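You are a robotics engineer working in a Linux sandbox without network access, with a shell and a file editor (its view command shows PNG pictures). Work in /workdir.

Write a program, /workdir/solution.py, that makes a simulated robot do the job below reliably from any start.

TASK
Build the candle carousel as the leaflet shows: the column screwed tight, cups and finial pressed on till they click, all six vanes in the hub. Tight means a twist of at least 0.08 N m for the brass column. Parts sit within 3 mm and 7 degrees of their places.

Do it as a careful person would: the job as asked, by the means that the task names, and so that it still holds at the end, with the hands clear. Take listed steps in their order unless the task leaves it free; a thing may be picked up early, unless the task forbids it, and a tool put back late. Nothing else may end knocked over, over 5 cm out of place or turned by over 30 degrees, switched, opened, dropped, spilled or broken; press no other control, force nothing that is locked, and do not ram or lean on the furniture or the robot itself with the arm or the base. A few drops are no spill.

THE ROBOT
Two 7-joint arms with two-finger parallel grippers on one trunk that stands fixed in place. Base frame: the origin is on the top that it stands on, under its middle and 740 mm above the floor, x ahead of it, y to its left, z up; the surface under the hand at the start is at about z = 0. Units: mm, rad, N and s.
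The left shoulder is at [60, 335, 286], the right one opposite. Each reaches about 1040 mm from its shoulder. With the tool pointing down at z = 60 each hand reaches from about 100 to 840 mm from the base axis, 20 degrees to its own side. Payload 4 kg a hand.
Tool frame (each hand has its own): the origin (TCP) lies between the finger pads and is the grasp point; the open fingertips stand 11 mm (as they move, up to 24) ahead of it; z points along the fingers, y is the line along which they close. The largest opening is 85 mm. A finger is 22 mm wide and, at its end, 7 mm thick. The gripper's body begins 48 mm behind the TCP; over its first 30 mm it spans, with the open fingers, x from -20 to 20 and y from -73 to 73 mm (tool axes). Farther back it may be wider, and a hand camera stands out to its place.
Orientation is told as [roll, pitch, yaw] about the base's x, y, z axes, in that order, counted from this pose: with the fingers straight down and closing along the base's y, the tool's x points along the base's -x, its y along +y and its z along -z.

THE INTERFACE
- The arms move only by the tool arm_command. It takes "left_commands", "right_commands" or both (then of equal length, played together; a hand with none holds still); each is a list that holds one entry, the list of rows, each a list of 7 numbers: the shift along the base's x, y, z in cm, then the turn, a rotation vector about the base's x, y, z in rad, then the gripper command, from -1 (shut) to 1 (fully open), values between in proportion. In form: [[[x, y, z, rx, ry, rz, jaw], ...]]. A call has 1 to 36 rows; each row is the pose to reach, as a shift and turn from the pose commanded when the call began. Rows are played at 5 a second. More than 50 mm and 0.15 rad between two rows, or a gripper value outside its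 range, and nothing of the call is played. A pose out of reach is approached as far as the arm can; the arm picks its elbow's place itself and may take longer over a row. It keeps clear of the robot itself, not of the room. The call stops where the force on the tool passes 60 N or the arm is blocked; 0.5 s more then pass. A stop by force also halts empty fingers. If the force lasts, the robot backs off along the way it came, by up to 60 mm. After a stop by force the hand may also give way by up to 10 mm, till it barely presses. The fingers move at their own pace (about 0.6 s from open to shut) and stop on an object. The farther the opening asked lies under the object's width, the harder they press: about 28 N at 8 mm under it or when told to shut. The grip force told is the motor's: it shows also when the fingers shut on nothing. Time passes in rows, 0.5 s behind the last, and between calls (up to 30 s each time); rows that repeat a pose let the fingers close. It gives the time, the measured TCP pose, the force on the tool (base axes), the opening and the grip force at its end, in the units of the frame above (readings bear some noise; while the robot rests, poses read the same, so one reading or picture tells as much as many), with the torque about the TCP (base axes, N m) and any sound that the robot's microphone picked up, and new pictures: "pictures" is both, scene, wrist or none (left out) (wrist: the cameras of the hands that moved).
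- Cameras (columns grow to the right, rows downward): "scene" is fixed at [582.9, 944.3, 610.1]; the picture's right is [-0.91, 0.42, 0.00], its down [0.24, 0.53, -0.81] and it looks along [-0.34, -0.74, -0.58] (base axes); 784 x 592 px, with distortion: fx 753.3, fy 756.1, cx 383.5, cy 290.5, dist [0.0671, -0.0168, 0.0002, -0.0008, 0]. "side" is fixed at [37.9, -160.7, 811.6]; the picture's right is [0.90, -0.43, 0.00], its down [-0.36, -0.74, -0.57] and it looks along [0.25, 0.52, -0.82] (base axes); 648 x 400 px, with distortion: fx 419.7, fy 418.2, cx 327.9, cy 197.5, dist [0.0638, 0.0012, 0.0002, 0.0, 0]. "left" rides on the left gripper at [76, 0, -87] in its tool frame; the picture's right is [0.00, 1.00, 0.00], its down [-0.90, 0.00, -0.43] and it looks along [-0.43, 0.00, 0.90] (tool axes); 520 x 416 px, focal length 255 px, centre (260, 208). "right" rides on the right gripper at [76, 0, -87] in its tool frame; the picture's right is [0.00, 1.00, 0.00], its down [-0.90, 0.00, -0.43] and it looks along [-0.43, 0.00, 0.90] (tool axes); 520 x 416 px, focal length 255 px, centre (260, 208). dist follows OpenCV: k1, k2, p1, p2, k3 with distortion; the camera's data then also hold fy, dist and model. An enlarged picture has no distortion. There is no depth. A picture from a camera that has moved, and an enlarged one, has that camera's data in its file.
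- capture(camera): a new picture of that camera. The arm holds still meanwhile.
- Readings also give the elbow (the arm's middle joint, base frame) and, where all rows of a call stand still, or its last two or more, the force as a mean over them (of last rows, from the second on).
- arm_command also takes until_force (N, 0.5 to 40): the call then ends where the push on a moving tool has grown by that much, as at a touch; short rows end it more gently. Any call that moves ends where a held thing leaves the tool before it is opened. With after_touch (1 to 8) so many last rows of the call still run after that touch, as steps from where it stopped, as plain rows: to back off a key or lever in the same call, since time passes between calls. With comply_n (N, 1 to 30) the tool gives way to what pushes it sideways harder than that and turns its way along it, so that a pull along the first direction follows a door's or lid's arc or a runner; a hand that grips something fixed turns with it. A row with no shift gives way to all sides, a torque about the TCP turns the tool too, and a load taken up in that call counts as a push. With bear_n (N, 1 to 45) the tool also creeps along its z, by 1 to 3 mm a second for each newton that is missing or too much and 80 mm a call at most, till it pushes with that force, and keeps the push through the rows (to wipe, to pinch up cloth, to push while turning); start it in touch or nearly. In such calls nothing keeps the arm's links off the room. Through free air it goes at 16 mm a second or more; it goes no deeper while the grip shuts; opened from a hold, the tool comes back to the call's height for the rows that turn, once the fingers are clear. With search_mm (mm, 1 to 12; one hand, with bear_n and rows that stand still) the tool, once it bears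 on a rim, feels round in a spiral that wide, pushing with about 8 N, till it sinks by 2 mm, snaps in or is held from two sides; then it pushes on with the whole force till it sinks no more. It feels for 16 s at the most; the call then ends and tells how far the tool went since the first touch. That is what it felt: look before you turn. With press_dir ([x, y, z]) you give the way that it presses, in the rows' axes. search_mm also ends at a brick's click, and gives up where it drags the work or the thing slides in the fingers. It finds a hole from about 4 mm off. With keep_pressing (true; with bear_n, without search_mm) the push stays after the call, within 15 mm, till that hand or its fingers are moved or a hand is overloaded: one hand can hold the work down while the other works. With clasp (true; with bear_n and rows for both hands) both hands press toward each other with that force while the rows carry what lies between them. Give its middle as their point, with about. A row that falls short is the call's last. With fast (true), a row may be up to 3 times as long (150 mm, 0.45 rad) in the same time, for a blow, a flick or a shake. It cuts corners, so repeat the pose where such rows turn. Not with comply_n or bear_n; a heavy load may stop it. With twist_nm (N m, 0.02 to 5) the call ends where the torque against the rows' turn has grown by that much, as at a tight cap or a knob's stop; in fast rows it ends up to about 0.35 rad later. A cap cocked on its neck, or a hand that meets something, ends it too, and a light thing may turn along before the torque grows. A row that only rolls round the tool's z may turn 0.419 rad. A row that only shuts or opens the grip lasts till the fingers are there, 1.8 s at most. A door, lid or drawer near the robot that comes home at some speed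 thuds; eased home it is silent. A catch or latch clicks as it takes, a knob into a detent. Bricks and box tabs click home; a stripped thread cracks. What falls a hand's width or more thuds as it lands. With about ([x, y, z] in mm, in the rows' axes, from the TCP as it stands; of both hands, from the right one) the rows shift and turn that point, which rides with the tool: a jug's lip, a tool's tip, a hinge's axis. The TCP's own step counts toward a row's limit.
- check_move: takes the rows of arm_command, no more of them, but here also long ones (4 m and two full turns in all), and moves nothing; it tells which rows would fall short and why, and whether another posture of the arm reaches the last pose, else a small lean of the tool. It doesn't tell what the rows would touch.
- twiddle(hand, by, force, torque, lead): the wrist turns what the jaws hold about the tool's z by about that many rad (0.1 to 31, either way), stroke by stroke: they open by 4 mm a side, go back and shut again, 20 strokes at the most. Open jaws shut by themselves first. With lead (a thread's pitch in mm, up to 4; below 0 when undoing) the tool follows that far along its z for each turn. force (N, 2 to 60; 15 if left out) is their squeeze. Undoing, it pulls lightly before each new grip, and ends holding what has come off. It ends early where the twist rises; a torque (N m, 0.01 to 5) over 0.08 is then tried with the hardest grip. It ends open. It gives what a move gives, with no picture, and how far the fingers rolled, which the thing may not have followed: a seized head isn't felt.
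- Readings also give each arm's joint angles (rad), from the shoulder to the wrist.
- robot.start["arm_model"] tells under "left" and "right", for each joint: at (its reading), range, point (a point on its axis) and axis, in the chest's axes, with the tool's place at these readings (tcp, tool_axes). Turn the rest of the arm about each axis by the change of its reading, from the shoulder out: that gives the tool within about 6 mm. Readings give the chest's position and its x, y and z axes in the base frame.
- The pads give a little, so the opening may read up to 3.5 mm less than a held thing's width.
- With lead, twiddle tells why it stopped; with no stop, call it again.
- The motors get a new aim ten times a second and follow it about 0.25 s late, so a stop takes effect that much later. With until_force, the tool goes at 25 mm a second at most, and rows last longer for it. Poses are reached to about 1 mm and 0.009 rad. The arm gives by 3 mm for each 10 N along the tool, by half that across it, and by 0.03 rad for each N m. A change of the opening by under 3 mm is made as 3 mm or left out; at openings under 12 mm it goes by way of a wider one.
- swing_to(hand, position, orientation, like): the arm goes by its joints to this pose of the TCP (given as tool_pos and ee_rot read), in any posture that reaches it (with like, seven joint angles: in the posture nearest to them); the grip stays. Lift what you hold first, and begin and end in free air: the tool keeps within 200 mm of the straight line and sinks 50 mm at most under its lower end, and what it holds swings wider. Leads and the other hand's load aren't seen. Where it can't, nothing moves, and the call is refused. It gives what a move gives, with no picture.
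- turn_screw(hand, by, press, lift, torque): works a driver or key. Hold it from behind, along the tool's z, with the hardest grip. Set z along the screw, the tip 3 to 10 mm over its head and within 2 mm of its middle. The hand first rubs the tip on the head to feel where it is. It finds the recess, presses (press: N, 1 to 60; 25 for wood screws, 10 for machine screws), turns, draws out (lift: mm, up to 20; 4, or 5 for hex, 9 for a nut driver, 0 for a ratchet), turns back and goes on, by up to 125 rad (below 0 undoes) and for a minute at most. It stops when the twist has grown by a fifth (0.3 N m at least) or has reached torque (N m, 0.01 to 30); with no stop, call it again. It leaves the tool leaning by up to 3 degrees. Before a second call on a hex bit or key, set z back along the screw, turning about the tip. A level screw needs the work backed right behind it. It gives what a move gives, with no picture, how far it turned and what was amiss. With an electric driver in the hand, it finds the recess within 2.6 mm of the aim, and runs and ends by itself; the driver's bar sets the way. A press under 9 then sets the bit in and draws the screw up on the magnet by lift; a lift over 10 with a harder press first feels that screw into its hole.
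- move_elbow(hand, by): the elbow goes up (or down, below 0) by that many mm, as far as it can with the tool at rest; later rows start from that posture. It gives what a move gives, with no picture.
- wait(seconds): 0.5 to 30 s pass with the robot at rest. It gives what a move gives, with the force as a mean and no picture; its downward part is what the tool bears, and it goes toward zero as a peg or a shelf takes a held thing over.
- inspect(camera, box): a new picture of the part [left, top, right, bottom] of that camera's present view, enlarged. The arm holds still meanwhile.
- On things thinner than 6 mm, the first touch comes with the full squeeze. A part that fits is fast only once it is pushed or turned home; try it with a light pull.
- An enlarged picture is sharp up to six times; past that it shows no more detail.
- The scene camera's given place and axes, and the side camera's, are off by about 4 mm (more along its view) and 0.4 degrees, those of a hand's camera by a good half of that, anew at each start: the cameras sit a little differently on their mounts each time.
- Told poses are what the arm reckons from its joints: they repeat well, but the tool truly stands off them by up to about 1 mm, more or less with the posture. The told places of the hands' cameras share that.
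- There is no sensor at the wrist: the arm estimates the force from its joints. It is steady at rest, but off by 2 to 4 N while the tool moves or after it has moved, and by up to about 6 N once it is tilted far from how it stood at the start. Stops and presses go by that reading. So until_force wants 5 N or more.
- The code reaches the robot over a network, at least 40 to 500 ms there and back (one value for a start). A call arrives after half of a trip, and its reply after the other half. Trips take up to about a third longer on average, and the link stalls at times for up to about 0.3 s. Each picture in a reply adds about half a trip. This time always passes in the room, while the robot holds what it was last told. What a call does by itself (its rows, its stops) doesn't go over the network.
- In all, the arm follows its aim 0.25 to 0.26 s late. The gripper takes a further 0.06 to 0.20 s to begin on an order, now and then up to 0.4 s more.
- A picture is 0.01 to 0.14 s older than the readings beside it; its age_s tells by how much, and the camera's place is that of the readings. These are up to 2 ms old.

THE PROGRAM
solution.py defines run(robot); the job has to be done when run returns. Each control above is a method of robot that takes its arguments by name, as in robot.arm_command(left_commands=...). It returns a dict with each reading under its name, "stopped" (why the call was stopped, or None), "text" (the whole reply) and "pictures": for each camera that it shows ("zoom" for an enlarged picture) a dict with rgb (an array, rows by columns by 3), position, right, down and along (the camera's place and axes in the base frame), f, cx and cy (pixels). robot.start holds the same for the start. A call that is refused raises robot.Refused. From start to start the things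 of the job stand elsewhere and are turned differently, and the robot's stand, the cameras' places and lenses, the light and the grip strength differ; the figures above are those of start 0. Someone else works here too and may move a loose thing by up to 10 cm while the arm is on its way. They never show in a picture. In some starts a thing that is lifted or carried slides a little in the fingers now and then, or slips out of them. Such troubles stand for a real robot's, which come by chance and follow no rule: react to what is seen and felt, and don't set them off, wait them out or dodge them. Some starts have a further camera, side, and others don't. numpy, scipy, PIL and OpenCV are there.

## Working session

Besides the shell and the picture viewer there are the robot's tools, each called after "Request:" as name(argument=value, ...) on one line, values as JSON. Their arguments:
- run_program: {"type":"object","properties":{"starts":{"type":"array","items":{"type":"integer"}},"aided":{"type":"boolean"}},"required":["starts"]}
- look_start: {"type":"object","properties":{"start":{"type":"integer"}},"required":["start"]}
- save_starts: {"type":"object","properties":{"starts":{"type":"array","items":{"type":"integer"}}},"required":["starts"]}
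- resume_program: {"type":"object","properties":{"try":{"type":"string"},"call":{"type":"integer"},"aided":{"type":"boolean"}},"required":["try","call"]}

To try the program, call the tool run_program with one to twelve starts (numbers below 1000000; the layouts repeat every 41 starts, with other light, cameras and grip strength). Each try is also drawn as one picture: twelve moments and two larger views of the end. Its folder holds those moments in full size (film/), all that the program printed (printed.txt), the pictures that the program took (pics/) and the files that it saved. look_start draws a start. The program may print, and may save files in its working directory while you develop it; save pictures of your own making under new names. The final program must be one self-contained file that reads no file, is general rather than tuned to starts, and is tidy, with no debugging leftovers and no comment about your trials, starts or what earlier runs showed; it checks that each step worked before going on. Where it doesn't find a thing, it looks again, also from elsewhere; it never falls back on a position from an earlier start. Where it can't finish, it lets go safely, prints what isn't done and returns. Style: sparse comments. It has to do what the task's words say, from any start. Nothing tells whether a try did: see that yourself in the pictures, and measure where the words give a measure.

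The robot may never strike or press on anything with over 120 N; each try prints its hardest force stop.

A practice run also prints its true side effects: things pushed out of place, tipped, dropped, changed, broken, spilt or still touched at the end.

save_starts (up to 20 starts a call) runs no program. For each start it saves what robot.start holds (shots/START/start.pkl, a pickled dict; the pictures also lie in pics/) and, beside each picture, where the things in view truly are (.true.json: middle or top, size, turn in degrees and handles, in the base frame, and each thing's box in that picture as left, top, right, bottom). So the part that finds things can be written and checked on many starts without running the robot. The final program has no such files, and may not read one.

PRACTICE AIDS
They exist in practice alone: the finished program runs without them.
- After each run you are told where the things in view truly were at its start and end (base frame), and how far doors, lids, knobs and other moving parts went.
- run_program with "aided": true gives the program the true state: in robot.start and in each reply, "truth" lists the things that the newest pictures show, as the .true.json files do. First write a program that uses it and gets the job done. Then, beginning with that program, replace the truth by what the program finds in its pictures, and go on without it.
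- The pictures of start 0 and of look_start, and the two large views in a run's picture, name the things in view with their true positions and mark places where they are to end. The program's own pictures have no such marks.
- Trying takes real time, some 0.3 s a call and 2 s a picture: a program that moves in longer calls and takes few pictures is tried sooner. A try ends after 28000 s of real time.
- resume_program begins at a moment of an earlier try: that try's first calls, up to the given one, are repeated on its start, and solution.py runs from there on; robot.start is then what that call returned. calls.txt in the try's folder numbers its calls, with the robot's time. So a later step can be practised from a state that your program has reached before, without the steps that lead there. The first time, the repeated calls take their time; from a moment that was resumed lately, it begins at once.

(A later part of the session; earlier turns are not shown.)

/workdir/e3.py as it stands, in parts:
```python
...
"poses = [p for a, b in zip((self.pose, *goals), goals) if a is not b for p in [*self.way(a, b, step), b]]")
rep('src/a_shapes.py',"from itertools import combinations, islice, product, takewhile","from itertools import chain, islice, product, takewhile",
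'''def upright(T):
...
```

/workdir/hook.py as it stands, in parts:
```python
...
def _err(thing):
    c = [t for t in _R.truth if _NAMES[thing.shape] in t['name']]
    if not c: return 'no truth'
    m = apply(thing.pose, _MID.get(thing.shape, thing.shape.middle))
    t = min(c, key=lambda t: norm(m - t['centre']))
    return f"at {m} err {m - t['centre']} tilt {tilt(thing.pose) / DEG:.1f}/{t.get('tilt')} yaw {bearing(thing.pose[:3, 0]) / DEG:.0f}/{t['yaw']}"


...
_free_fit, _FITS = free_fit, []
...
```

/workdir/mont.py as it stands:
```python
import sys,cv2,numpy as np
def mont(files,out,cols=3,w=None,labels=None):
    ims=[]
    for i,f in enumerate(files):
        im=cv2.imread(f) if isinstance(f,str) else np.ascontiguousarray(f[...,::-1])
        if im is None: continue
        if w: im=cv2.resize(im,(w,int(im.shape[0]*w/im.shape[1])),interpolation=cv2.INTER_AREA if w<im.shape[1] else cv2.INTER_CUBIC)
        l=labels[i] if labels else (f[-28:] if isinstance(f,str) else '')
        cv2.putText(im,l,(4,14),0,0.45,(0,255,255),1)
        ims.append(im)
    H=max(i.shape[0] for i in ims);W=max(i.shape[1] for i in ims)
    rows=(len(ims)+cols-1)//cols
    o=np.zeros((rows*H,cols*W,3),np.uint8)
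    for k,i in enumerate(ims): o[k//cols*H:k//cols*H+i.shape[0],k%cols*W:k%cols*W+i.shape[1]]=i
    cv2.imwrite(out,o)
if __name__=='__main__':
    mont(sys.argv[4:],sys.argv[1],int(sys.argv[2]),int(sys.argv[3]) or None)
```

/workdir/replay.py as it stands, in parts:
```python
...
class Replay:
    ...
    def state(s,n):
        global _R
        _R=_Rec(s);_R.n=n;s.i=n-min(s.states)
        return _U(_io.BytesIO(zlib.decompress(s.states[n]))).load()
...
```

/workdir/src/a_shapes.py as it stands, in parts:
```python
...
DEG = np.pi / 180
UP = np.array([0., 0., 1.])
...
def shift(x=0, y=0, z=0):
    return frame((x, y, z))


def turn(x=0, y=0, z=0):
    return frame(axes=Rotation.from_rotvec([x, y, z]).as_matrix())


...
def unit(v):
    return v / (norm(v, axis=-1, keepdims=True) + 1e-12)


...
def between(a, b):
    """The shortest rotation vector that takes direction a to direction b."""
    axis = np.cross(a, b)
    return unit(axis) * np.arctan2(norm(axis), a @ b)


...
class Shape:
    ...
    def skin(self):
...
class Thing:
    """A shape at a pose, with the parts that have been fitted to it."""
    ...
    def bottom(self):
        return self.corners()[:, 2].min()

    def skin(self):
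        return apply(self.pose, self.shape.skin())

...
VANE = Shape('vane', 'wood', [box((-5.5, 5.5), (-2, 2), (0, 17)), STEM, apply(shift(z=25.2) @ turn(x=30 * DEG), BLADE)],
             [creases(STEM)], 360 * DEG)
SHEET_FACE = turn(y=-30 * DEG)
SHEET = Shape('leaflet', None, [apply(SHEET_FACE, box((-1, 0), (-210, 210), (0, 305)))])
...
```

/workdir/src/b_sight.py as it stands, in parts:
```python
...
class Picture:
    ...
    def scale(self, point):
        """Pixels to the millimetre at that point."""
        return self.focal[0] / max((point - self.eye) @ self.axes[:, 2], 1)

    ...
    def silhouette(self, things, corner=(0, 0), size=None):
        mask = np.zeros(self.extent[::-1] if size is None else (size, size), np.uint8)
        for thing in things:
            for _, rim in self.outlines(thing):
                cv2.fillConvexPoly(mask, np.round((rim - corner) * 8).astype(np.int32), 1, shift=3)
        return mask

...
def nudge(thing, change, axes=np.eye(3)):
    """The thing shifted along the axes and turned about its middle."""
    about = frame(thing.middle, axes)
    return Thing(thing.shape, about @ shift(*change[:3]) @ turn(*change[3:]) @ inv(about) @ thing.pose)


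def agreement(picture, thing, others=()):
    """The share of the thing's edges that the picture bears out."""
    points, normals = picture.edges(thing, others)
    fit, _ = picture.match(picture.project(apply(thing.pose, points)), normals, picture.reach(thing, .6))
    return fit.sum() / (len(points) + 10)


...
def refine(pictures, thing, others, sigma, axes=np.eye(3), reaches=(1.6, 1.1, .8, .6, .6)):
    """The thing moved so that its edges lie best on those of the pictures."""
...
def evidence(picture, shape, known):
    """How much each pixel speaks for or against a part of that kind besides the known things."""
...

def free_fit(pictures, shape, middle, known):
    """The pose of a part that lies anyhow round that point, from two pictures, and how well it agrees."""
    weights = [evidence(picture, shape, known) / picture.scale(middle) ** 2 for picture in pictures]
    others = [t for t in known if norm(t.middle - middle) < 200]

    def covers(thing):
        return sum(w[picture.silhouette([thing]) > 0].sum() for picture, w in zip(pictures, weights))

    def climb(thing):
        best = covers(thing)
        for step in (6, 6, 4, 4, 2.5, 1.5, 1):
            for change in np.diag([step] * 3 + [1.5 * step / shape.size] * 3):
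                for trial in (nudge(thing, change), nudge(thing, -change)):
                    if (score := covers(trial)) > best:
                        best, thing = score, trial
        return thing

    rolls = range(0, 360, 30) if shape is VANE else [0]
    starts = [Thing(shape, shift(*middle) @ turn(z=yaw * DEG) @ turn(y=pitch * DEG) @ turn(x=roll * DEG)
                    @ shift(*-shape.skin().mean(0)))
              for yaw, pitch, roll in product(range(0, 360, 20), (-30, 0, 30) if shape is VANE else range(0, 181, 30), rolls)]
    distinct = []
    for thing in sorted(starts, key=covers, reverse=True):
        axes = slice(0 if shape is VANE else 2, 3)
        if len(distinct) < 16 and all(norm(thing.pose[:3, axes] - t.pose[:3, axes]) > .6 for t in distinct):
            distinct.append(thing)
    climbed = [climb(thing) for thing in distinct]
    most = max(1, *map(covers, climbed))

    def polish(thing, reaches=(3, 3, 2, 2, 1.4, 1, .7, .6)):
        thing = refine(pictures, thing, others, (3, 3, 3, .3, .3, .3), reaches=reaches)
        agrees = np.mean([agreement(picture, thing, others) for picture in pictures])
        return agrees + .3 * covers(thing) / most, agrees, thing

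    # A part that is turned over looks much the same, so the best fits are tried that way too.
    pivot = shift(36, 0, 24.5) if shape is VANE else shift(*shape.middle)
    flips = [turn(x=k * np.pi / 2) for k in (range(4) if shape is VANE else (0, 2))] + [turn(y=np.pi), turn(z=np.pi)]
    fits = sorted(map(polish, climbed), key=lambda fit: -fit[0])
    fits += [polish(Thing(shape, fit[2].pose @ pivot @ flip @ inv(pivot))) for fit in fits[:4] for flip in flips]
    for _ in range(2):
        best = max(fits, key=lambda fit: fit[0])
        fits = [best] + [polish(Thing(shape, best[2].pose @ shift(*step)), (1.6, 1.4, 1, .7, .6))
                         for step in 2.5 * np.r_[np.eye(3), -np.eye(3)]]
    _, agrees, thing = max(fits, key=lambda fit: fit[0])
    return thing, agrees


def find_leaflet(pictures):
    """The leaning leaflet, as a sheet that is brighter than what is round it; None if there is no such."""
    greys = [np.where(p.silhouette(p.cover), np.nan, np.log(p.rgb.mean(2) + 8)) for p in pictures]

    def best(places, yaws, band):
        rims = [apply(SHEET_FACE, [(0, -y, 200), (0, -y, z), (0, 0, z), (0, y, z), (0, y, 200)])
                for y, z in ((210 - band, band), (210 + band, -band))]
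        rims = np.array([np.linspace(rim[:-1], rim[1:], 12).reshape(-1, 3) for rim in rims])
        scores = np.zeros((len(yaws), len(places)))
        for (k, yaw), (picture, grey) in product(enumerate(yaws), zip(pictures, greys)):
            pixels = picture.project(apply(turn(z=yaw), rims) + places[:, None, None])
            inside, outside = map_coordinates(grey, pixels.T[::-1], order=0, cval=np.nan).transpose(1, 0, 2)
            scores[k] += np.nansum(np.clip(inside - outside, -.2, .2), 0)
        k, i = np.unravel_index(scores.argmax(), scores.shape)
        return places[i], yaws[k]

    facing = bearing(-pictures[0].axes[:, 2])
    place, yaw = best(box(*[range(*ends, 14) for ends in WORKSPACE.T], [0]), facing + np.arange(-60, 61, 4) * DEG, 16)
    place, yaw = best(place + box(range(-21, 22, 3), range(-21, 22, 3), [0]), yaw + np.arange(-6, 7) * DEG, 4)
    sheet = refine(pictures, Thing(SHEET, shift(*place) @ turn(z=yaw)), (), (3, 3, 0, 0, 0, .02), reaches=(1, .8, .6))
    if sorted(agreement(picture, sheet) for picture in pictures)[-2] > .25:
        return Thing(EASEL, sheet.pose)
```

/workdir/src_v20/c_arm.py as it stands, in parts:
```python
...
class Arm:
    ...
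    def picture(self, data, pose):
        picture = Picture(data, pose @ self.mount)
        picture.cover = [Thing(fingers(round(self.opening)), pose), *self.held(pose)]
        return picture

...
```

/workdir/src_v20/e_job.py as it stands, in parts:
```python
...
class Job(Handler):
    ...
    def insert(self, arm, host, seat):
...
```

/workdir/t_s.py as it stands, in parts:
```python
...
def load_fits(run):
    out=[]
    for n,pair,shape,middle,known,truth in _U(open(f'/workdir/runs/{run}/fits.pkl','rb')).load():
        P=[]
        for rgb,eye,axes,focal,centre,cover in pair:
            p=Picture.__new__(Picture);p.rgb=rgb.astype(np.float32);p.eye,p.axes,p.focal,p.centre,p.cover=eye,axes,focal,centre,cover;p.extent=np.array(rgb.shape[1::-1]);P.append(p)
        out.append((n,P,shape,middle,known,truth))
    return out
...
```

```bash
cd /workdir; tail -c +28800 src/e_job.py; cat hook.py; cat t_s.py; cat build.py ed.py
```

```text
elf.unseat(part))

    def tighten(self, column):
        arm, relative = self.stance(column, GRIPS[COLUMN], [self.left], [0], 30)
        self.steady_base()
        try:
            self.reach_for(arm, column, relative, 30)
            for _ in range(4):
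                reply = arm.note(self.robot.twiddle(hand=arm.side, by=31, lead=1, torque=.13))
                if reply['stopped']:
                    break
            arm.grip(30)
            arm.move(shift(z=70) @ arm.pose)
        finally:
            self.park(arm)
            self.right.staying = False
            self.right.move(shift(z=25) @ self.right.pose, step=8)
            self.right.move(self.right.pose @ shift(z=-60), step=20)
            self.park(self.right)
        if 'twist' not in (reply['stopped'] or ''):
            raise Mishap('the column is not tight')
        column.move_to(self.base.pose @ shift(z=20))
        self.fast.append(column)

    def steady_base(self):
        """The right hand bears on the base, leaning out from where the left one will turn."""
        arm, centre = self.right, self.base.pose[:3, 3]
        clearance = self.room(but=[self.base], extra=[Thing(TURNING_HAND, tool_pose(centre + 130 * UP, 0))])
        options = []
        for aside, lean, roll in product(range(-40, 41, 5), (32, 40, 46), (-35, 0, 35)):
            spot = centre + apply(turn(z=bearing(centre - arm.shoulder) + aside * DEG), (-62, 0, 24))
            tool = grasp(Grip(spot, pad_tip(0), 0), bearing(spot - arm.shoulder), -lean * DEG) @ turn(z=roll * DEG)
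            if all(norm(spot - (self.base.pose @ socket)[:3, 3]) > 28 for socket in SOCKETS):
                room = arm.mark(tool, 0, clearance, 70)
                options.append((room - (abs(aside) + lean + abs(roll) / 2) / 50 * (room > 3), tool))
        score, tool = max(options, key=lambda option: option[0])
        if score < 0:
            raise Mishap('the right hand has no room at the base')
        self.travel(arm, tool @ shift(z=-70), 0)
        arm.move(shift(z=5) @ tool, step=20)
        arm.feel(shift(z=-4) @ tool, 6, 1)
        arm.play([arm.pose] * 8, bear_n=15, keep_pressing=True, press_dir=[0, 0, -1])
        arm.staying = True

    # ------------------------------------------------------------ the base's place

    def margin(self, pose, clearance):
        """By how much the left hand reaches all sockets and the right one all slots."""
        reach = [self.left.slack(apply(pose @ socket, (0, 0, 34))) for socket in SOCKETS]
        reach.append(self.right.slack(apply(pose, (0, 0, 225))) - 26)
        return min(reach) if min(reach) < -30 else min(*reach, clearance(Thing(BASE, pose)) - 5)

    def shift_base(self):
        base, clearance = self.base, self.room(self.base.family())
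        places = [shift(x, y) @ turn(z=bearing(base.pose[:3, 0]) + spin * DEG)
                  for x, y, spin in product(range(280, 440, 8), range(200, 330, 8), range(-60, 60, 10))]
        goal = max(places, key=lambda pose: min(self.margin(pose, clearance), 8) - apart(pose, base.pose) / 100)
        if apart(goal, base.pose) < 10 and self.margin(goal, clearance) < self.margin(base.pose, clearance) + 4:
            return
        plan = self.plan(base, BY_COLUMN, [goal])
        if plan:
            self.pick(plan.arm, base, plan.grasp, BY_COLUMN)
            base.move_to(on_table(self.set_down(plan.arm, plan.goal @ inv(plan.arm.load.pose), 4).pose))
            self.loose.append(base)
            self.check(plan.arm, base)


def run(robot):
    Job(robot).build()


# ================================================================ dev hook (not in the final file)
import pickle as _pickle, time as _time, traceback as _tb, os as _os, base64 as _b64, zlib as _zlib, io as _io
np.set_printoptions(precision=1, suppress=True, linewidth=200)
_BAD, _MOST = [], 5
_NAMES = {BASE: 'base', COLUMN: 'column', CUP: 'cup', CANDLE: 'candle', HUB: 'hub', FINIAL: 'finial', VANE: 'vane'}
_MID = {CANDLE: (0, 0, 31), VANE: (36.5, 0, 17.4)}


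class _Rec:
    def __init__(s, robot):
        s.r, s.Refused, s.start, s.n, s.log, s.truth, s.clock, s.last = robot, robot.Refused, robot.start, 0, [], [], 0, None
        s.log.append(('start', {}, s.strip(robot.start)))

    def strip(s, reply):
        return {**reply, 'pictures': {k: {**v, 'rgb': None} for k, v in (reply.get('pictures') or {}).items()}}

    def __getattr__(s, name):
        def call(**kw):
            s.n += 1
            try:
                reply = getattr(s.r, name)(**kw)
            except s.Refused as e:
                s.log.append((name, kw, str(e))); _say('REFUSED', name, e); raise
            s.log.append((name, kw, s.strip(reply)))
            s.clock = reply.get('clock', s.clock)
            if reply.get('pictures'):
                s.truth = reply.get('truth') or []
            if reply.get('heard'): _say('heard', reply['heard'])
            if reply.get('stopped'): _say('stopped', name, reply['stopped'][:90])
            if name in ('swing_to', 'move_elbow'): _say('  ' + name, kw['hand'], reply[kw['hand'] + '_elbow'])
            if name == 'twiddle': _say('twiddle', reply.get('fingers rolled'), reply.get('strokes'))
            if name == 'check_move' and 'every row' not in reply['text']: _say('check_move', reply['text'][:150].replace('\n', ' '))
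            return reply
        return call


def _say(*a):
    line = ' '.join(map(str, (f'[{_R.n} {_R.clock:.0f}s]', *a))); _LOG.append(line)
    if type(_R.r).__name__ == 'Replay': print(line)


def _err(thing):
    c = [t for t in _R.truth if _NAMES[thing.shape] in t['name']]
    if not c: return 'no truth'
    m = apply(thing.pose, _MID.get(thing.shape, thing.shape.middle))
    t = min(c, key=lambda t: norm(m - t['centre']))
    return f"at {m} err {m - t['centre']} tilt {tilt(thing.pose) / DEG:.1f}/{t.get('tilt')} yaw {bearing(thing.pose[:3, 0]) / DEG:.0f}/{t['yaw']}"


def _patch(cls, name):
    def deco(f):
        old = getattr(cls, name); setattr(cls, name, lambda *a, **k: f(old, *a, **k))
    return deco


_measure, _agree = measure, [0]


def measure(*a, **k):
    out = _measure(*a, **k); _agree[0] = out[1]; _agree.append((a, k, out)); del _agree[1:-3]
    return out


@_patch(Bench, 'confirm')
def _(old, s, picture, thing, *a, **k):
    ok = old(s, picture, thing, *a, **k)
    _say('  confirm' if ok else '  reject', thing.shape.name, f'{_agree[0]:.2f}', _err(thing))
    return ok


@_patch(Job, 'measure_load')
def _(old, s, arm, picture):
    before = arm.load.pose.copy(); old(s, arm, picture)
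    _say('  load', arm.load.shape.name, f'{_agree[0]:.2f}', 'moved', (arm.load.pose - before)[:3, 3], _err(arm.held()[0]), 'op', arm.opening)


@_patch(Handler, 'pick')
def _(old, s, arm, part, rel, grip, *a):
    lean, yaw = lean_and_yaw(part.pose @ rel)
    _say('PICK', arm.side, part.shape.name, part.pose[:3, 3], f'tilt {tilt(part.pose) / DEG:.0f} lean {norm(lean) / DEG:.0f} yaw {yaw / DEG:.0f}')
    old(s, arm, part, rel, grip, *a)
    if a: _say('  got', arm.opening)


@_patch(Handler, 'set_down')
def _(old, s, arm, tool, *a):
    t = arm.held(tool)[0]
    _say('PUT', t.shape.name, t.middle, f'tilt {tilt(t.pose) / DEG:.0f} drop {t.bottom():.1f} lean {slant(tool) / DEG:.0f}')
    return old(s, arm, tool, *a)


_free_fit, _FITS = free_fit, []


def free_fit(pair, shape, middle, known):
    t, q = _free_fit(pair, shape, middle, known)
    _say('  STRAY', shape.name, f'{q:.2f}', f'bottom {t.bottom():.1f} up', t.pose[2, :3], _err(t))
    _FITS.append((_R.n, [(p.rgb.astype(np.uint8), p.eye, p.axes, p.focal, p.centre, p.cover) for p in pair], shape, middle, known, _R.truth))
    return t, q


@_patch(Job, 'insert')
def _(old, s, arm, host, seat):
    name = arm.load.shape.name
    if _DROPS.get(name) and _RND.random() < _DROPS[name][0]:
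        _DROPS[name].pop(0)
        way = [p for c in [s.route(arm, s.lookout(arm, host, seat), arm.opening)] for a, b in zip([arm.pose] + c, c) for p in arm.way(a, b, 25)]
        k = _RND.integers(1, min(9, len(way)) + 1); rows = arm.rows(way[:36]); k = min(k, len(rows))
        rows = rows[:k + 2] + [rows[:k + 2][-1]] * 2; rows = [r[:6] + [min(1, (arm.opening + 10) / 42.5 - 1) if i >= k - 1 else -1] for i, r in enumerate(rows)][:36]
        _say('DROP', name, 'at', way[k - 1][:3, 3])
        r = _R.arm_command(**{arm.side + '_commands': [rows]}); r['stopped'] = 'left the tool'; arm.asked = arm.opening + 10
        arm.note(r)
    old(s, arm, host, seat)


@_patch(Handler, 'seize')
def _(old, s, arm, part, width):
    o = s.other(arm)
    if o.load: _say('  MEET', f'{_agree[0]:.2f}', arm.pose[:3, 3], f'slants {slant(o.pose) / DEG:.0f} {slant(arm.pose) / DEG:.0f}', 'shifted', part.middle - o.held()[0].middle, _err(part))
    old(s, arm, part, width)


@_patch(Arm, 'feel')
def _(old, s, goal, *a):
    out = old(s, goal, *a)
    if a[1:]: _say('  feel off', s.pose[:3, 3] - goal[:3, 3])
    return out


class _P(_pickle.Pickler):
    def persistent_id(s, o):
        if isinstance(o, _Rec): return 'robot'
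        if isinstance(o, Shape):
            for k, v in globals().items():
                if v is o: return k
            return ('shape', o.name, o.colour, [p.tolist() for p in o.pieces])
        if isinstance(o, type) and o.__name__ in ('Thing', 'Arm', 'Job'): return o.__name__


class _U(_pickle.Unpickler):
    def persistent_load(s, k):
        if k == 'robot': return _R
        return Shape(k[1], k[2] if k[3:] else None, [np.array(p) for p in k[-1]]) if isinstance(k, tuple) else globals()[k]


@_patch(Job, 'advance')
def _(old, s):
    for arm in s.arms: arm.lens = {**arm.lens, 'rgb': np.zeros((416, 520, 3), np.uint8)}
    f = _io.BytesIO(); _P(f).dump(s); _STATES[_R.n] = _zlib.compress(f.getvalue())
    _say('-- advance', f'cpu {_time.process_time():.0f}')
    try:
        return old(s)
    except (Mishap, _R.Refused) as e:
        _say('MISHAP', e); _BAD.extend([1] * ('slipped' not in str(e)))
        if len(_BAD) >= _MOST: raise SystemError('enough')
        raise


for _name in ('tighten', 'press', 'shift_base', 'relay', 'put_aside', 'look_over', 'rescue', 'hand_over'):
    @_patch(Job, _name)
    def _(old, s, *a, _name=_name, **k):
        _say(_name.upper(), *[getattr(getattr(x, 'shape', x), 'name', '') for x in a]); return old(s, *a, **k)


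@_patch(Bench, 'view')
def _(old, s, arm, goal):
    _say('  view', arm.side, goal[:3, 3]); return old(s, arm, goal)


@_patch(Bench, 'park')
def _(old, s, arm, afresh=False):
    if afresh: _say('NO ROUTE', arm.side, arm.pose[:3, 3])
    return old(s, arm, afresh)


_STATES, _RESUME, _LOG, _DROPS, _RND, _SCENARIO = {}, None, [], {}, np.random.default_rng(), None


def run(robot):
    global _R
    _R = _Rec(robot)
    try:
        if _RESUME:
            _R.n = _RESUME[0]
            job = _U(_io.BytesIO(_zlib.decompress(_b64.b64decode(_RESUME[1])))).load()
        else:
            job = Job(_R)
        (_SCENARIO or Job.build)(job)
    except Exception:
        print(_tb.format_exc()[-500:] if len(_BAD) < _MOST else 'enough')
    finally:
        _say('END')
        if type(robot).__name__ != 'Replay': 
            _P(open('fits.pkl', 'wb')).dump(_FITS); _pickle.dump((_R.log, _STATES), open('record.pkl', 'wb')); open('log.txt', 'w').write('\n'.join(_LOG) + '\n')
exec(open('/workdir/replay.py').read())
def load_fits(run):
    out=[]
    for n,pair,shape,middle,known,truth in _U(open(f'/workdir/runs/{run}/fits.pkl','rb')).load():
        P=[]
        for rgb,eye,axes,focal,centre,cover in pair:
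            p=Picture.__new__(Picture);p.rgb=rgb.astype(np.float32);p.eye,p.axes,p.focal,p.centre,p.cover=eye,axes,focal,centre,cover;p.extent=np.array(rgb.shape[1::-1]);P.append(p)
        out.append((n,P,shape,middle,known,truth))
    return out
if __name__=='__main__' and sys.argv[0]=='t_s.py':
    ims=[]
    for a in sys.argv[1:]:
        run,k=a.split(':');n,P,shape,middle,known,truth=load_fits(run)[int(k)];t0=time.time()
        t,q=_free_fit(P,shape,middle,known);print(a,middle,q,t.middle,t.pose[2,:3],t.bottom(),time.time()-t0,P[0].extent)
        ims+=[cv2.resize(draw(p,[t],known,1),(640,512)) for p in P]
    mont(ims,'tmp/a.png',2)
"""build.py [dev|final] [run_dir call]"""
import sys,glob,pickle,base64
src=''.join(open(f).read() for f in sorted(glob.glob('/workdir/src/*.py')))
if sys.argv[1]=='dev':
    src+=open('/workdir/hook.py').read()
    if len(sys.argv)>2:
        st=pickle.load(open(sys.argv[2]+'/record.pkl','rb'))[1];n=int(sys.argv[3])
        src+=f'\n_RESUME=({n},{base64.b64encode(st[n])!r})\n'
compile(src,'s','exec');open('/workdir/solution.py','w').write(src);print(len(src.splitlines()),'lines')
def rep(f,*pairs):
    p='/workdir/'+f;s=open(p).read()
    for a,b in zip(pairs[::2],pairs[1::2]):
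        assert s.count(a)==1,(f,s.count(a),a)
        s=s.replace(a,b)
    open(p,'w').write(s)
```

```bash
cd /workdir; cat replay.py; cat fake.py; cat t_f.py t_r.py t_log.py
```

```text
"""offline replay of a recorded try:  R=Replay(run); job=R.go(from_call,until_call)"""
import glob,pickle,json,time,os,sys,io,zlib,contextlib
for _f in sorted(glob.glob('/workdir/src/*.py'))+['/workdir/hook.py']: exec(compile(open(_f).read(),_f,'exec'))
from mont import mont
exec(open('/workdir/dev.py').read().split('linewidth=160)')[1])
_MOST=1e9
class Halt(BaseException): pass
Arm.staying=False;Arm.home=Arm.joints=[1]*7
class Replay:
    offline=1
    class Refused(Exception): pass
    def __init__(s,run):
        s.dir=run if '/' in run else '/workdir/runs/'+run;s.log,s.states=pickle.load(open(s.dir+'/record.pkl','rb'));s.i=0;s.until=1e9
        s.files={}
        s.start=s.fill(0)
        k=0
        s.picno={}
        for i,(n,kw,r) in enumerate(s.log):
            s.picno[i]=i
    def fill(s,i):
        r=s.log[i][2]
        if isinstance(r,str): raise s.Refused(r)
        pics={}
        for k,v in r['pictures'].items():
            f=s.picfile(i,k)
            pics[k]={**v,'rgb':cv2.imread(f)[...,::-1].copy() if f else np.zeros((416,520,3),np.uint8)}
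        return {**r,'pictures':pics}
    def picfile(s,i,k):
        if not s.files:
            fs=sorted(glob.glob(s.dir+'/pics/*.png'),key=lambda f:int(os.path.basename(f).split('_')[0]))
            nums=sorted({int(os.path.basename(f).split('_')[0]) for f in fs})
            idx=[j for j,(n,kw,r) in enumerate(s.log) if not isinstance(r,str) and r['pictures']]
            s.files=dict(zip(idx[::-1],nums[::-1])) if len(idx)!=len(nums) and not s.log[0][2]['pictures'] else dict(zip(idx,nums))
        f=f'{s.dir}/pics/{s.files.get(i,-1):03d}_{k}.png'
        return f if os.path.exists(f) else None
    def __getattr__(s,name):
        def call(**kw):
            s.i+=1
            if s.i>s.until or s.i>=len(s.log): raise Halt
            if s.log[s.i][0]!=name: print('diverged at',s.i,name,s.log[s.i][0]);raise Halt
            return s.fill(s.i)
        return call
    def state(s,n):
        global _R
        _R=_Rec(s);_R.n=n;s.i=n-min(s.states)
        return _U(_io.BytesIO(zlib.decompress(s.states[n]))).load()
    def go(s,until,frm=None,quiet=True):
        frm=max(k for k in s.states if k<until) if frm is None else frm
        job=s.state(frm);s.until=until-min(s.states)
        if frm==0:
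            for a in job.arms: a.lens=s.start['pictures'][a.side]
        with contextlib.redirect_stdout(io.StringIO() if quiet else sys.stdout):
            try: job.build()
            except Halt: pass
        return job
def last_fits(n=1,k=1):
    ims=[]
    for a,kw,(pose,q) in _agree[1:][-n:]:
        pic,t=a[:2];o=a[2] if len(a)>2 else ()
        ims.append(draw(pic,[Thing(t.shape,pose)],o,k))
    return ims
"""kinematic stand-in for the robot, perception by truth: tests planning only"""
exec(open('/workdir/replay.py').read())
_OLD=Replay('017_start0');_s=_OLD.state(404);LEAF=_s.leaflet
def rests(shape):
    D={VANE:[(-.193,.981,0),(-.193,-.981,0),(0,-.731,.682),(0,-.17,.986)],CUP:[(0,0,-1),(0,0,1),(.992,0,-.128)],
       HUB:[(0,0,-1),(1,0,0),(.46,0,.887)],FINIAL:[(0,0,-1),(.992,0,.128)],COLUMN:[(0,0,-1),(.998,0,.066)],CANDLE:[(0,0,-1),(1,0,0)],BASE:[(0,0,-1)]}[shape]
    return [unit(np.array(d,float)) for d in D]
def lay(shape,down,xy,yaw):
    t=Thing(shape,turn(z=yaw)@turn(*between(down+1e-6,-UP)));t.pose=shift(*np.array(xy)-t.middle[:2],-t.bottom())@t.pose;return t
def fall(t):
    d=-t.pose[2,:3];R=rests(t.shape)
    if t.shape is not VANE: R=[np.r_[unit(d[:2]+1e-6)*r[0],r[2]] for r in R]
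    r=max(R,key=lambda r:r@d)
    if t.shape is HUB and d[2]<-.45: r=R[0]
    t=nudge(t,[0,0,0,*between(t.pose[:3,:3]@r,-UP)]);return nudge(t,[0,0,-t.bottom(),0,0,0])
class Fake:
    class Refused(Exception): pass
    def __init__(s,n):
        s.start=pickle.load(open(f'/workdir/shots/{n}/start.pkl','rb'));s.world=start_truth(n);s.calls=0
        s.st={k:v for k,v in s.start.items() if k!='pictures'};s.st.update(pictures={},stopped=None,heard='snap',text='');s.width=0
    def poses(s,side,rows):
        a=getattr(s.job,side);return a,[shift(*np.array(r[:3])*10+a.pose[:3,3])@turn(*r[3:6])@frame(axes=a.pose[:3,:3]) for r in rows]
    def put(s,a,p):
        s.st[a.side+'_tool_pos']=p[:3,3].tolist();s.st[a.side+'_ee_rot']=Rotation.from_matrix((p@FINGERS_DOWN)[:3,:3]).as_euler('xyz').tolist()
        s.st[a.side+'_elbow']=(a.shoulder+a.wrist(p)-FOREARM*a.forearm(p)).tolist()
    def arm_command(s,**k):
        side='left' if 'left_commands' in k else 'right';rows=k[side+'_commands'][0];assert 0<len(rows)<=36
        R=np.array([[0]*7]+rows);assert norm(np.diff(R[:,:3],axis=0),axis=1).max()<5.01
        assert max((Rotation.from_rotvec(R[1:,3:6])*Rotation.from_rotvec(R[:-1,3:6]).inv()).magnitude())<.1501
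        a,P=s.poses(side,rows);s.put(a,P[-1]);op=(rows[-1][6]+1)*42.5;s.st[side+'_opening']=op or s.width;s.st['clock']+=len(rows)/5+.7
        return dict(s.st)
    def check_move(s,**k):
        side='left' if 'left_commands' in k else 'right';rows=k[side+'_commands'][0];assert len(rows)<=36,len(rows);a,P=s.poses(side,rows)
        return {'text':'every row is in reach' if all(a.reaches(p,175*DEG) for p in P) else 'short'}
    def swing_to(s,hand,position,orientation,like): s.put(getattr(s.job,hand),PARKING[hand]);return dict(s.st)
    def move_elbow(s,**k): return dict(s.st)
    def twiddle(s,**k): return {**s.st,'stopped':'twist'}
def _take_in(s,arm,pic,shapes):
    w=_R.r.world
    for t in list(w):
        if t.shape in shapes:
            w.remove(t)
            if t.shape is BASE: s.base.move_to(t.pose);t=s.base
            if t.shape in RACKED and t.pose[2,3]>2 and tilt(t.pose)<.1:
                s.racks+=[rack(o.pose[:3,3],t.pose[:3,3]) for o in s.loose if o.shape is t.shape and apart(o.pose,t.pose)<70]
            s.loose.append(t)
Bench.take_in=_take_in;Bench.find_strays=lambda *a:0;Bench.confirm=lambda *a,**k:True;Job.measure_load=lambda *a:0;Arm.calibrate=lambda s:0
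Arm.look=lambda s,*a:s.picture(s.lens,s.pose);find_leaflet=lambda *a:LEAF;fill=lambda *a:1
refine=lambda p,t,*a,**k:t;measure=lambda p,t,*a:(t.pose,1)
@_patch(Handler,'seize')
def _(old,s,arm,part,w): _R.r.width=w;old(s,arm,part,w)
@_patch(Handler,'set_down')
def _(old,s,*a):
    t=old(s,*a);_R.r.width=0
    if t.shape is not BASE: _R.r.world.append(fall(t))
    return t
@_patch(Job,'verify')
def _(old,s,*a): _R.r.width=0;old(s,*a)
def begin(n):
    global _R
    _LOG.clear();F=Fake(n);_R=_Rec(F);F.job=Job(_R);return F,F.job
exec(open('/workdir/fake.py').read())
for n in map(int,sys.argv[1:]):
    F,job=begin(n);t=time.time();o=io.StringIO()
    with contextlib.redirect_stdout(o): job.build()
    P=[l.split() for l in _LOG if 'PICK' in l]
    print(n,o.getvalue().strip()[-80:],' '.join(p[3][0]+p[4][:2]+p[-3] for p in P),job.base.pose[:2,3].round(),f'{time.time()-t:.0f}s',*[l for l in _LOG if any(w in l for w in ('ROUTE','MISHAP','RELAY','swing'))],flush=True)
"""relay planning on random lying parts"""
exec(open('/workdir/fake.py').read())
shape=globals()[sys.argv[1]];seeds=range(int(sys.argv[2]),int(sys.argv[3]))
for seed in seeds:
    rnd=np.random.default_rng(seed);F,job=begin([0,1,2,3,5,7][seed%6])
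    with contextlib.redirect_stdout(io.StringIO()):
        job.survey()
        if shape is not COLUMN: job.base.move_to(shift(322,254)@turn(z=15*DEG))
        for sh in LEAFLET:
            if sh is shape: break
            while job.free_seats(sh):
                h,seat=job.free_seats(sh)[0];t=[t for t in job.loose if t.shape is sh][0];job.loose.remove(t);t.pose=h.pose@seat@shift(z=-4*(sh is COLUMN));h.fitted.append(t);job.fast.append(t)
        L=[t for t in job.loose if t.shape is shape];src=L[rnd.integers(len(L))]
        for t in L:
            if t is src or shape is not VANE or rnd.random()<.7: job.loose.remove(t)
        keep=[t for t in job.loose if t.shape is shape];job.fixtures+=keep;job.loose=[t for t in job.loose if t not in keep];job.missing=lambda s:1*(s is shape and bool(F.world))
        R=rests(shape);k=rnd.integers(len(R));cl=job.room()
        while True:
            xy=src.middle[:2]+rnd.random()**2*(job.base.middle[:2]-src.middle[:2])+rnd.normal(0,25,2);t=lay(shape,R[k],xy,rnd.random()*7)
            if cl(t)>1 and all(o.gap(t.skin())>1 for o in job.things()): break
        job.loose.append(t);_LOG.clear();t0=time.time();res='loop';gap=cl(t)
        try:
            for i in range(5):
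                if job.hint is not None: job.search([shape],job.views_of(job.hint));job.hint=None
                try: arm=job.fetch(shape)
                except Mishap as e:
                    if 'pass' not in str(e): raise
                    job.put_aside([a for a in job.arms if a.load][0]);continue
                if arm: job.lookout(arm,*job.target);res='ok';break
        except Mishap as e: res=str(e)
    print(seed,'rest',k,xy.round(),f'gap {gap:.0f}',res,f'{time.time()-t0:.0f}s',' | '.join(' '.join(w[2:4]+w[-6:]).replace('tilt ','t').replace('lean ','l').replace('yaw ','y').replace('drop ','d') for w in (l.split() for l in _LOG if 'PICK' in l or 'PUT' in l)),*[l.split('MEET')[1][5:45] for l in _LOG if 'MEET' in l],flush=True)
import pickle,sys,numpy as np
np.set_printoptions(precision=1,suppress=True,linewidth=200)
log,st=pickle.load(open(f'/workdir/runs/{sys.argv[1]}/record.pkl','rb'));off=min(st)
a,b=int(sys.argv[2]),int(sys.argv[3]);want=sys.argv[4:] 
for i in range(a,b+1):
    n,kw,r=log[i-off]
    if n=='check_move': continue
    if isinstance(r,str): print(i,n,r);continue
    side=kw.get('hand') or kw.get('camera') or ('left' if 'left_commands' in kw else 'right')
    o={k:v for k,v in kw.items() if 'commands' not in k and k not in('hand','camera','box')}
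    s=f'{i} {n[:7]} {side[0]} '
    if side+'_commands' in kw: s+=f"{len(kw[side+'_commands'][0])}r "
    if side+'_tool_pos' in r: s+=f"{np.array(r[side+'_tool_pos'])} {np.degrees(r[side+'_ee_rot']).round()} F{np.array(r[side+'_ft_force'])} op {r[side+'_opening']} {o or ''} {(r['stopped'] or '')[:60]}"
    if r.get('pictures'): s+=' '.join(f"{t['name'][-6:]}{t['centre']}y{t['yaw']:.0f}t{t.get('tilt')}" for t in r.get('truth') or [] if any(w in t['name'] for w in want))
    print(s)
```

```bash
cd /workdir; ls runs | tr '\n' ' '; for r in runs/0{16,17,18,19,20}_start*; do echo $r $(grep -c STRAY $r/log.txt) ; done; grep -h STRAY runs/0{17,18,19,20}_start*/log.txt | cut -c1-200
```

```text
002_start1 004_start0 005_start0 006_start0 007_start0 008_start0 009_start0 010_start0 010_start1 010_start2 010_start3 010_start4 010_start5 010_start6 010_start7 011_start0 012_start0 013_start0 014_start1 014_start22 014_start5 014_start6 015_start0 015_start1 015_start2 015_start3 016_start0 016_start1 016_start2 016_start3 017_start0 017_start1 017_start2 017_start3 018_start0 019_start15 019_start31 019_start4 019_start6 020_start15 020_start22 020_start4 020_start9 runs/016_start0 0
runs/016_start1 0
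runs/016_start2 0
runs/016_start3 0
runs/017_start0 0
runs/017_start1 0
runs/017_start2 0
runs/017_start3 0
runs/018_start0
runs/019_start15 1
runs/019_start31 4
runs/019_start4 1
runs/019_start6 3
runs/020_start15 12
runs/020_start22 1
runs/020_start4 4
runs/020_start9 0
[524 822s]   STRAY vane 0.40 bottom -2.3 up [-0.3  1.   0. ] at [ 16.8 150.5  21.3] err [13.8  7.5 -1.7] tilt 89.1/92 yaw -50/-52.0
[639 960s]   STRAY vane 0.27 bottom 139.4 up [-0.6  0.8 -0.1] at [367.2 215.9 173.1] err [-7.8 -5.1 11.1] tilt 93.5/3 yaw 171/-21.0
[650 973s]   STRAY vane 0.76 bottom 146.2 up [-0.  0.  1.] at [374.7 220.7 162.6] err [-0.3 -0.3  0.6] tilt 3.4/3 yaw -21/-21.0
[666 987s]   STRAY vane 0.26 bottom 138.3 up [-0.7  0.7 -0. ] at [366.6 215.9 173.6] err [-8.4 -5.1 11.6] tilt 92.0/3 yaw 171/-21.0
[677 999s]   STRAY vane 0.73 bottom 157.9 up [-0. -0. -1.] at [374.6 219.9 177.2] err [-0.4 -1.1 15.2] tilt 176.5/3 yaw -21/-21.0
[525 868s]   STRAY vane 0.71 bottom 1.9 up [ 0.   0.7 -0.7] at [110.9 209.9  13.5] err [0.9 0.9 2.5] tilt 133.8/133 yaw -116/-116.0
[676 1091s]   STRAY candle 0.65 bottom 22.0 up [ 0. -0.  1.] at [307.9 309.9  53.3] err [-0.1 -1.1 -0.7] tilt 2.3/0 yaw -12/169.0
[718 1136s]   STRAY candle 0.72 bottom 22.2 up [ 0. -0.  1.] at [307.6 310.2  53.3] err [-0.4 -0.8 -0.7] tilt 1.4/0 yaw -12/169.0
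[761 1185s]   STRAY candle 0.59 bottom 20.7 up [-0.1  0.1  1. ] at [308.8 308.7  52.1] err [ 0.8 -2.3 -1.9] tilt 4.9/0 yaw 162/169.0
[405 686s]   STRAY vane 0.53 bottom 1.2 up [-0.3 -0.9 -0.2] at [ 68.2 220.6  27.1] err [ 1.2 -0.4  2.1] tilt 102.0/103 yaw -94/-93.0
[531 857s]   STRAY vane 0.69 bottom 0.6 up [ 0.   0.7 -0.7] at [207.1 114.   12.2] err [ 1.1 -1.   1.2] tilt 131.9/133 yaw 50/51.0
[595 956s]   STRAY vane 0.58 bottom 1.0 up [-0.   0.7 -0.7] at [306.8 -45.4  12.6] err [ 1.8 -2.4  1.6] tilt 134.3/133 yaw -123/-123.0
[663 1048s]   STRAY vane 0.66 bottom -2.1 up [ 0.   0.7 -0.7] at [258.3 396.5  10.1] err [ 0.3 -0.5 -0.9] tilt 132.2/133 yaw -129/-129.0
[722 1134s]   STRAY vane 0.17 bottom -37.0 up [ 0.4 -0.6  0.7] at [298.1 131.5  -8.3] err [ 10.1  10.5 -18.3] tilt 46.2/90 yaw 112/-81.0
[733 1150s]   STRAY vane 0.38 bottom -14.7 up [-0.1 -1.  -0.1] at [288.3 121.2   7.5] err [ 0.3  0.2 -2.5] tilt 98.2/90 yaw -81/-81.0
[743 1163s]   STRAY vane 0.39 bottom -8.6 up [ 0.8 -0.5  0. ] at [284.4 136.8  27.9] err [-3.6 15.8 17.9] tilt 89.1/90 yaw -83/-81.0
[755 1181s]   STRAY vane 0.22 bottom -2.3 up [-0.4 -0.  -0.9] at [291.1 130.1  28.6] err [ 3.1  9.1 18.6] tilt 154.3/90 yaw 100/-81.0
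[781 1219s]   STRAY vane 0.25 bottom 117.6 up [0.5 0.1 0.9] at [312.7 334.2 153.6] err [-6.3 22.2 -8.4] tilt 31.1/2 yaw 66/93.0
[791 1237s]   STRAY vane 0.58 bottom -1.2 up [ 0.2 -1.  -0. ] at [284.9 119.3   9.4] err [-3.1 -1.7 -0.6] tilt 90.0/90 yaw -81/-81.0
[821 1279s]   STRAY vane 0.21 bottom -17.8 up [ 0.3 -0.8  0.5] at [302.7 143.3   3.9] err [10.7  8.3 -6.1] tilt 57.9/90 yaw 112/-80.0
[833 1297s]   STRAY vane 0.58 bottom 1.7 up [ 0.2 -1.   0. ] at [292.8 135.9  12.1] err [0.8 0.9 2.1] tilt 89.9/90 yaw -80/-80.0
[415 646s]   STRAY finial 0.54 bottom 1.6 up [-0.9  0.3 -0.3] at [380.3 101.6  10.5] err [0.3 0.6 2.5] tilt 106.0/111 yaw -37/-98.0
[423 712s]   STRAY vane 0.27 bottom -2.4 up [-0.3  0.9 -0.3] at [224.8 234.6  21.6] err [-14.2   5.6  11.6] tilt 108.1/90 yaw 100/-74.0
[435 732s]   STRAY vane 0.62 bottom 2.1 up [ 0.2  1.  -0. ] at [239.6 229.4  12.9] err [0.6 0.4 2.9] tilt 90.1/90 yaw -73/-74.0
[519 839s]   STRAY vane 0.63 bottom 1.2 up [ 0.2 -1.  -0. ] at [ 67.2 151.8  11.5] err [-0.8 -0.2  1.5] tilt 90.0/90 yaw -31/-31.0
[555 886s]   STRAY vane 0.60 bottom 6.2 up [-0.1 -0.1  1. ] at [208.9  93.1  21.1] err [ 1.9 -3.9 -8.9] tilt 6.1/5 yaw -45/-45.0grep: runs/018_start0/log.txt: No such file or directory
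grep: runs/018_start*/log.txt: No such file or directory
```

```bash
cd /workdir; cp -r src src_v21; cat > /tmp/e.py <<'EOF'
import sys; sys.path.insert(0,'/workdir'); from ed import rep
rep('src/a_shapes.py',
"""SHEET_FACE = turn""",
"""# what is down, in its own frame, when a vane lies on a flat top
VANE_RESTS = unit(np.array([(-.193, .981, 0), (-.193, -.981, 0), (0, -.731, .682)]))
SHEET_FACE = turn""")
s=open('/workdir/src/b_sight.py').read()
a=s.index('def free_fit'); b=s.index('def find_leaflet')
new='''def free_fit(pictures, shape, middle, known):
    """The pose of a part that lies anyhow round that point, from several pictures, and how well it agrees."""
    weights = [evidence(picture, shape, known) / picture.scale(middle) ** 2 for picture in pictures]
    others = [t for t in known if norm(t.middle - middle) < 200]

    def covers(thing):
        return sum(w[picture.silhouette([thing]) > 0].sum() for picture, w in zip(pictures, weights))

    def climb(thing):
        best = covers(thing)
        for step in (6, 6, 4, 4, 2.5, 1.5, 1):
            for change in np.diag([step] * 3 + [1.5 * step / shape.size] * 3):
                for trial in (nudge(thing, change), nudge(thing, -change)):
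                    if trial.bottom() > min(-3, thing.bottom()) and (score := covers(trial)) > best:
                        best, thing = score, trial
        return thing

    def best_starts(attitudes, count):
        starts = [Thing(shape, shift(*middle) @ turn(z=yaw * DEG) @ attitude @ shift(*-shape.skin().mean(0)))
                  for yaw, attitude in product(range(0, 360, 15), attitudes)]
        distinct, axes = [], slice(0 if shape is VANE else 2, 3)
        for thing in sorted(starts, key=covers, reverse=True):
            if len(distinct) < count and all(norm(thing.pose[:3, axes] - t.pose[:3, axes]) > .6 for t in distinct):
                distinct.append(nudge(thing, [0, 0, max(0, -thing.bottom()), 0, 0, 0]))
        return distinct

    if shape is VANE:
        starts = best_starts([turn(y=p * DEG) @ turn(x=r * DEG) for p in (-30, 0, 30) for r in range(0, 360, 30)], 14)
        starts += best_starts([turn(*between(down, -UP)) for down in VANE_RESTS] + [np.eye(4)], 6)
    else:
        starts = best_starts([turn(y=pitch * DEG) for pitch in range(0, 181, 30)], 16)
    climbed = [climb(thing) for thing in starts]
    most = max(1, *map(covers, climbed))

    def polish(pose, reaches=(3, 3, 2, 2, 1.4, 1, .7, .6)):
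        thing = refine(pictures, Thing(shape, pose), others, (3, 3, 3, .3, .3, .3), reaches=reaches)
        agrees = np.mean([agreement(picture, thing, others) for picture in pictures])
        return agrees + .3 * covers(thing) / most + min(0, thing.bottom() + 2.5) / 30, agrees, thing

    # A part that is turned over looks much the same, so the best fits are tried that way too.
    pivot = shift(36, 0, 24.5) if shape is VANE else shift(*shape.middle)
    flips = [turn(x=k * np.pi / 2) for k in (range(4) if shape is VANE else (0, 2))] + [turn(y=np.pi), turn(z=np.pi)]
    fits = sorted((polish(thing.pose) for thing in climbed), key=lambda fit: -fit[0])
    fits += [polish(fit[2].pose @ pivot @ flip @ inv(pivot)) for fit in fits[:4] for flip in flips]
    ray = unit(middle - np.mean([picture.eye for picture in pictures], 0))
    for _ in range(2):
        best = max(fits, key=lambda fit: fit[0])
        steps = np.r_[2.5 * best[2].pose[:3, :3].T, [4 * ray, 8 * ray]]
        fits = [best] + [polish(shift(*step) @ best[2].pose, (1.6, 1.4, 1, .7, .6)) for step in (*steps, *-steps)]
    _, agrees, thing = max(fits, key=lambda fit: fit[0])
    return thing, agrees


'''
open('/workdir/src/b_sight.py','w').write(s[:a]+new+s[b:])
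EOF
python /tmp/e.py
cat > t_s2.py <<'EOF'
exec(open('/workdir/t_s.py').read().split("if __name__")[0])
R=Replay('020_start15');R.state(0)
for run in sys.argv[1:]:
    for k,(n,P,shape,middle,known,truth) in enumerate(load_fits(run)):
        t0=time.time();known=[t for t in known if t.shape.name!='leaflet'] if run<'021' else known
        t,q=_free_fit(P,shape,middle,known);_R.truth=truth
        print(run,k,shape.name,f'{q:.2f} bottom {t.bottom():.1f}',_err(t),f'{time.time()-t0:.0f}s',flush=True)
EOF
(python t_s2.py 020_start15 > tmp/o1.txt 2>&1 &) ; python t_s2.py 020_start4 020_start22 019_start31 019_start15 019_start4; sleep 20; cat tmp/o1.txt
```

```text
020_start4 0 vane 0.60 bottom 3.6 at [239.4 228.8  13.8] err [ 0.4 -0.2  3.8] tilt 90.5/90 yaw -74/-74.0 8s
020_start4 1 vane 0.62 bottom 2.1 at [239.6 229.4  13. ] err [0.6 0.4 3. ] tilt 90.1/90 yaw -73/-74.0 7s
020_start4 2 vane 0.63 bottom 1.2 at [ 67.2 151.8  11.5] err [-0.8 -0.2  1.5] tilt 90.0/90 yaw -31/-31.0 5s
020_start4 3 vane 0.60 bottom 11.9 at [208.4  94.   25.2] err [ 1.4 -3.  -4.8] tilt 8.6/5 yaw -45/-45.0 6s
020_start22 0 finial 0.54 bottom 1.7 at [380.3 101.6  10.6] err [0.3 0.6 2.6] tilt 105.9/111 yaw -105/-98.0 4s
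019_start31 0 vane 0.28 bottom 143.4 at [372.2 215.  171.6] err [-2.8 -6.   9.6] tilt 91.3/3 yaw 171/-21.0 10s
019_start31 1 vane 0.76 bottom 146.3 at [374.7 220.7 162.7] err [-0.3 -0.3  0.7] tilt 3.6/3 yaw -21/-21.0 9s
019_start31 2 vane 0.28 bottom 140.4 at [370.1 215.2 169.5] err [-4.9 -5.8  7.5] tilt 90.7/3 yaw 171/-21.0 9s
019_start31 3 vane 0.74 bottom 157.5 at [374.5 220.  176.7] err [-0.5 -1.  14.7] tilt 176.6/3 yaw -21/-21.0 9s
019_start15 0 vane 0.63 bottom -0.5 at [  4.4 142.2  22.6] err [ 1.4 -0.8 -0.4] tilt 91.0/92 yaw -52/-52.0 5s
019_start4 0 vane 0.71 bottom 1.9 at [110.9 209.9  13.5] err [0.9 0.9 2.5] tilt 133.8/133 yaw -116/-116.0 7s
020_start15 0 vane 0.53 bottom 1.3 at [ 68.2 220.6  27.2] err [ 1.2 -0.4  2.2] tilt 102.0/103 yaw -94/-93.0 6s
020_start15 1 vane 0.69 bottom 0.6 at [207.1 114.   12.2] err [ 1.1 -1.   1.2] tilt 131.9/133 yaw 50/51.0 6s
020_start15 2 vane 0.59 bottom 1.4 at [306.6 -45.1  13. ] err [ 1.6 -2.1  2. ] tilt 134.3/133 yaw -123/-123.0 3s
020_start15 3 vane 0.66 bottom -2.1 at [258.3 396.5  10.1] err [ 0.3 -0.5 -0.9] tilt 132.1/133 yaw -129/-129.0 6s
020_start15 4 vane 0.23 bottom -2.3 at [293.8 122.4   8.6] err [ 5.8  1.4 -1.4] tilt 15.3/90 yaw 101/-81.0 7s
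020_start15 5 vane 0.64 bottom 0.7 at [288.  121.7  11.4] err [0.  0.7 1.4] tilt 89.9/90 yaw -81/-81.0 7s
020_start15 6 vane 0.47 bottom 0.1 at [287.4 120.3  11.6] err [-0.6 -0.7  1.6] tilt 90.0/90 yaw -81/-81.0 8s
020_start15 7 vane 0.32 bottom -1.6 at [292.1 129.8  25.2] err [ 4.1  8.8 15.2] tilt 155.8/90 yaw 93/-81.0 7s
020_start15 8 vane 0.13 bottom 141.1 at [318.3 342.1 176.1] err [-0.7 30.1 14.1] tilt 114.4/2 yaw 50/93.0 7s
020_start15 9 vane 0.58 bottom -1.3 at [284.8 119.3   9.3] err [-3.2 -1.7 -0.7] tilt 90.0/90 yaw -81/-81.0 8s
020_start15 10 vane 0.21 bottom -1.5 at [300.9 136.6   9.1] err [ 8.9  1.6 -0.9] tilt 36.1/90 yaw 104/-80.0 8s
020_start15 11 vane 0.59 bottom 1.7 at [292.8 135.8  12.2] err [0.8 0.8 2.2] tilt 89.9/90 yaw -80/-80.0 8s
```

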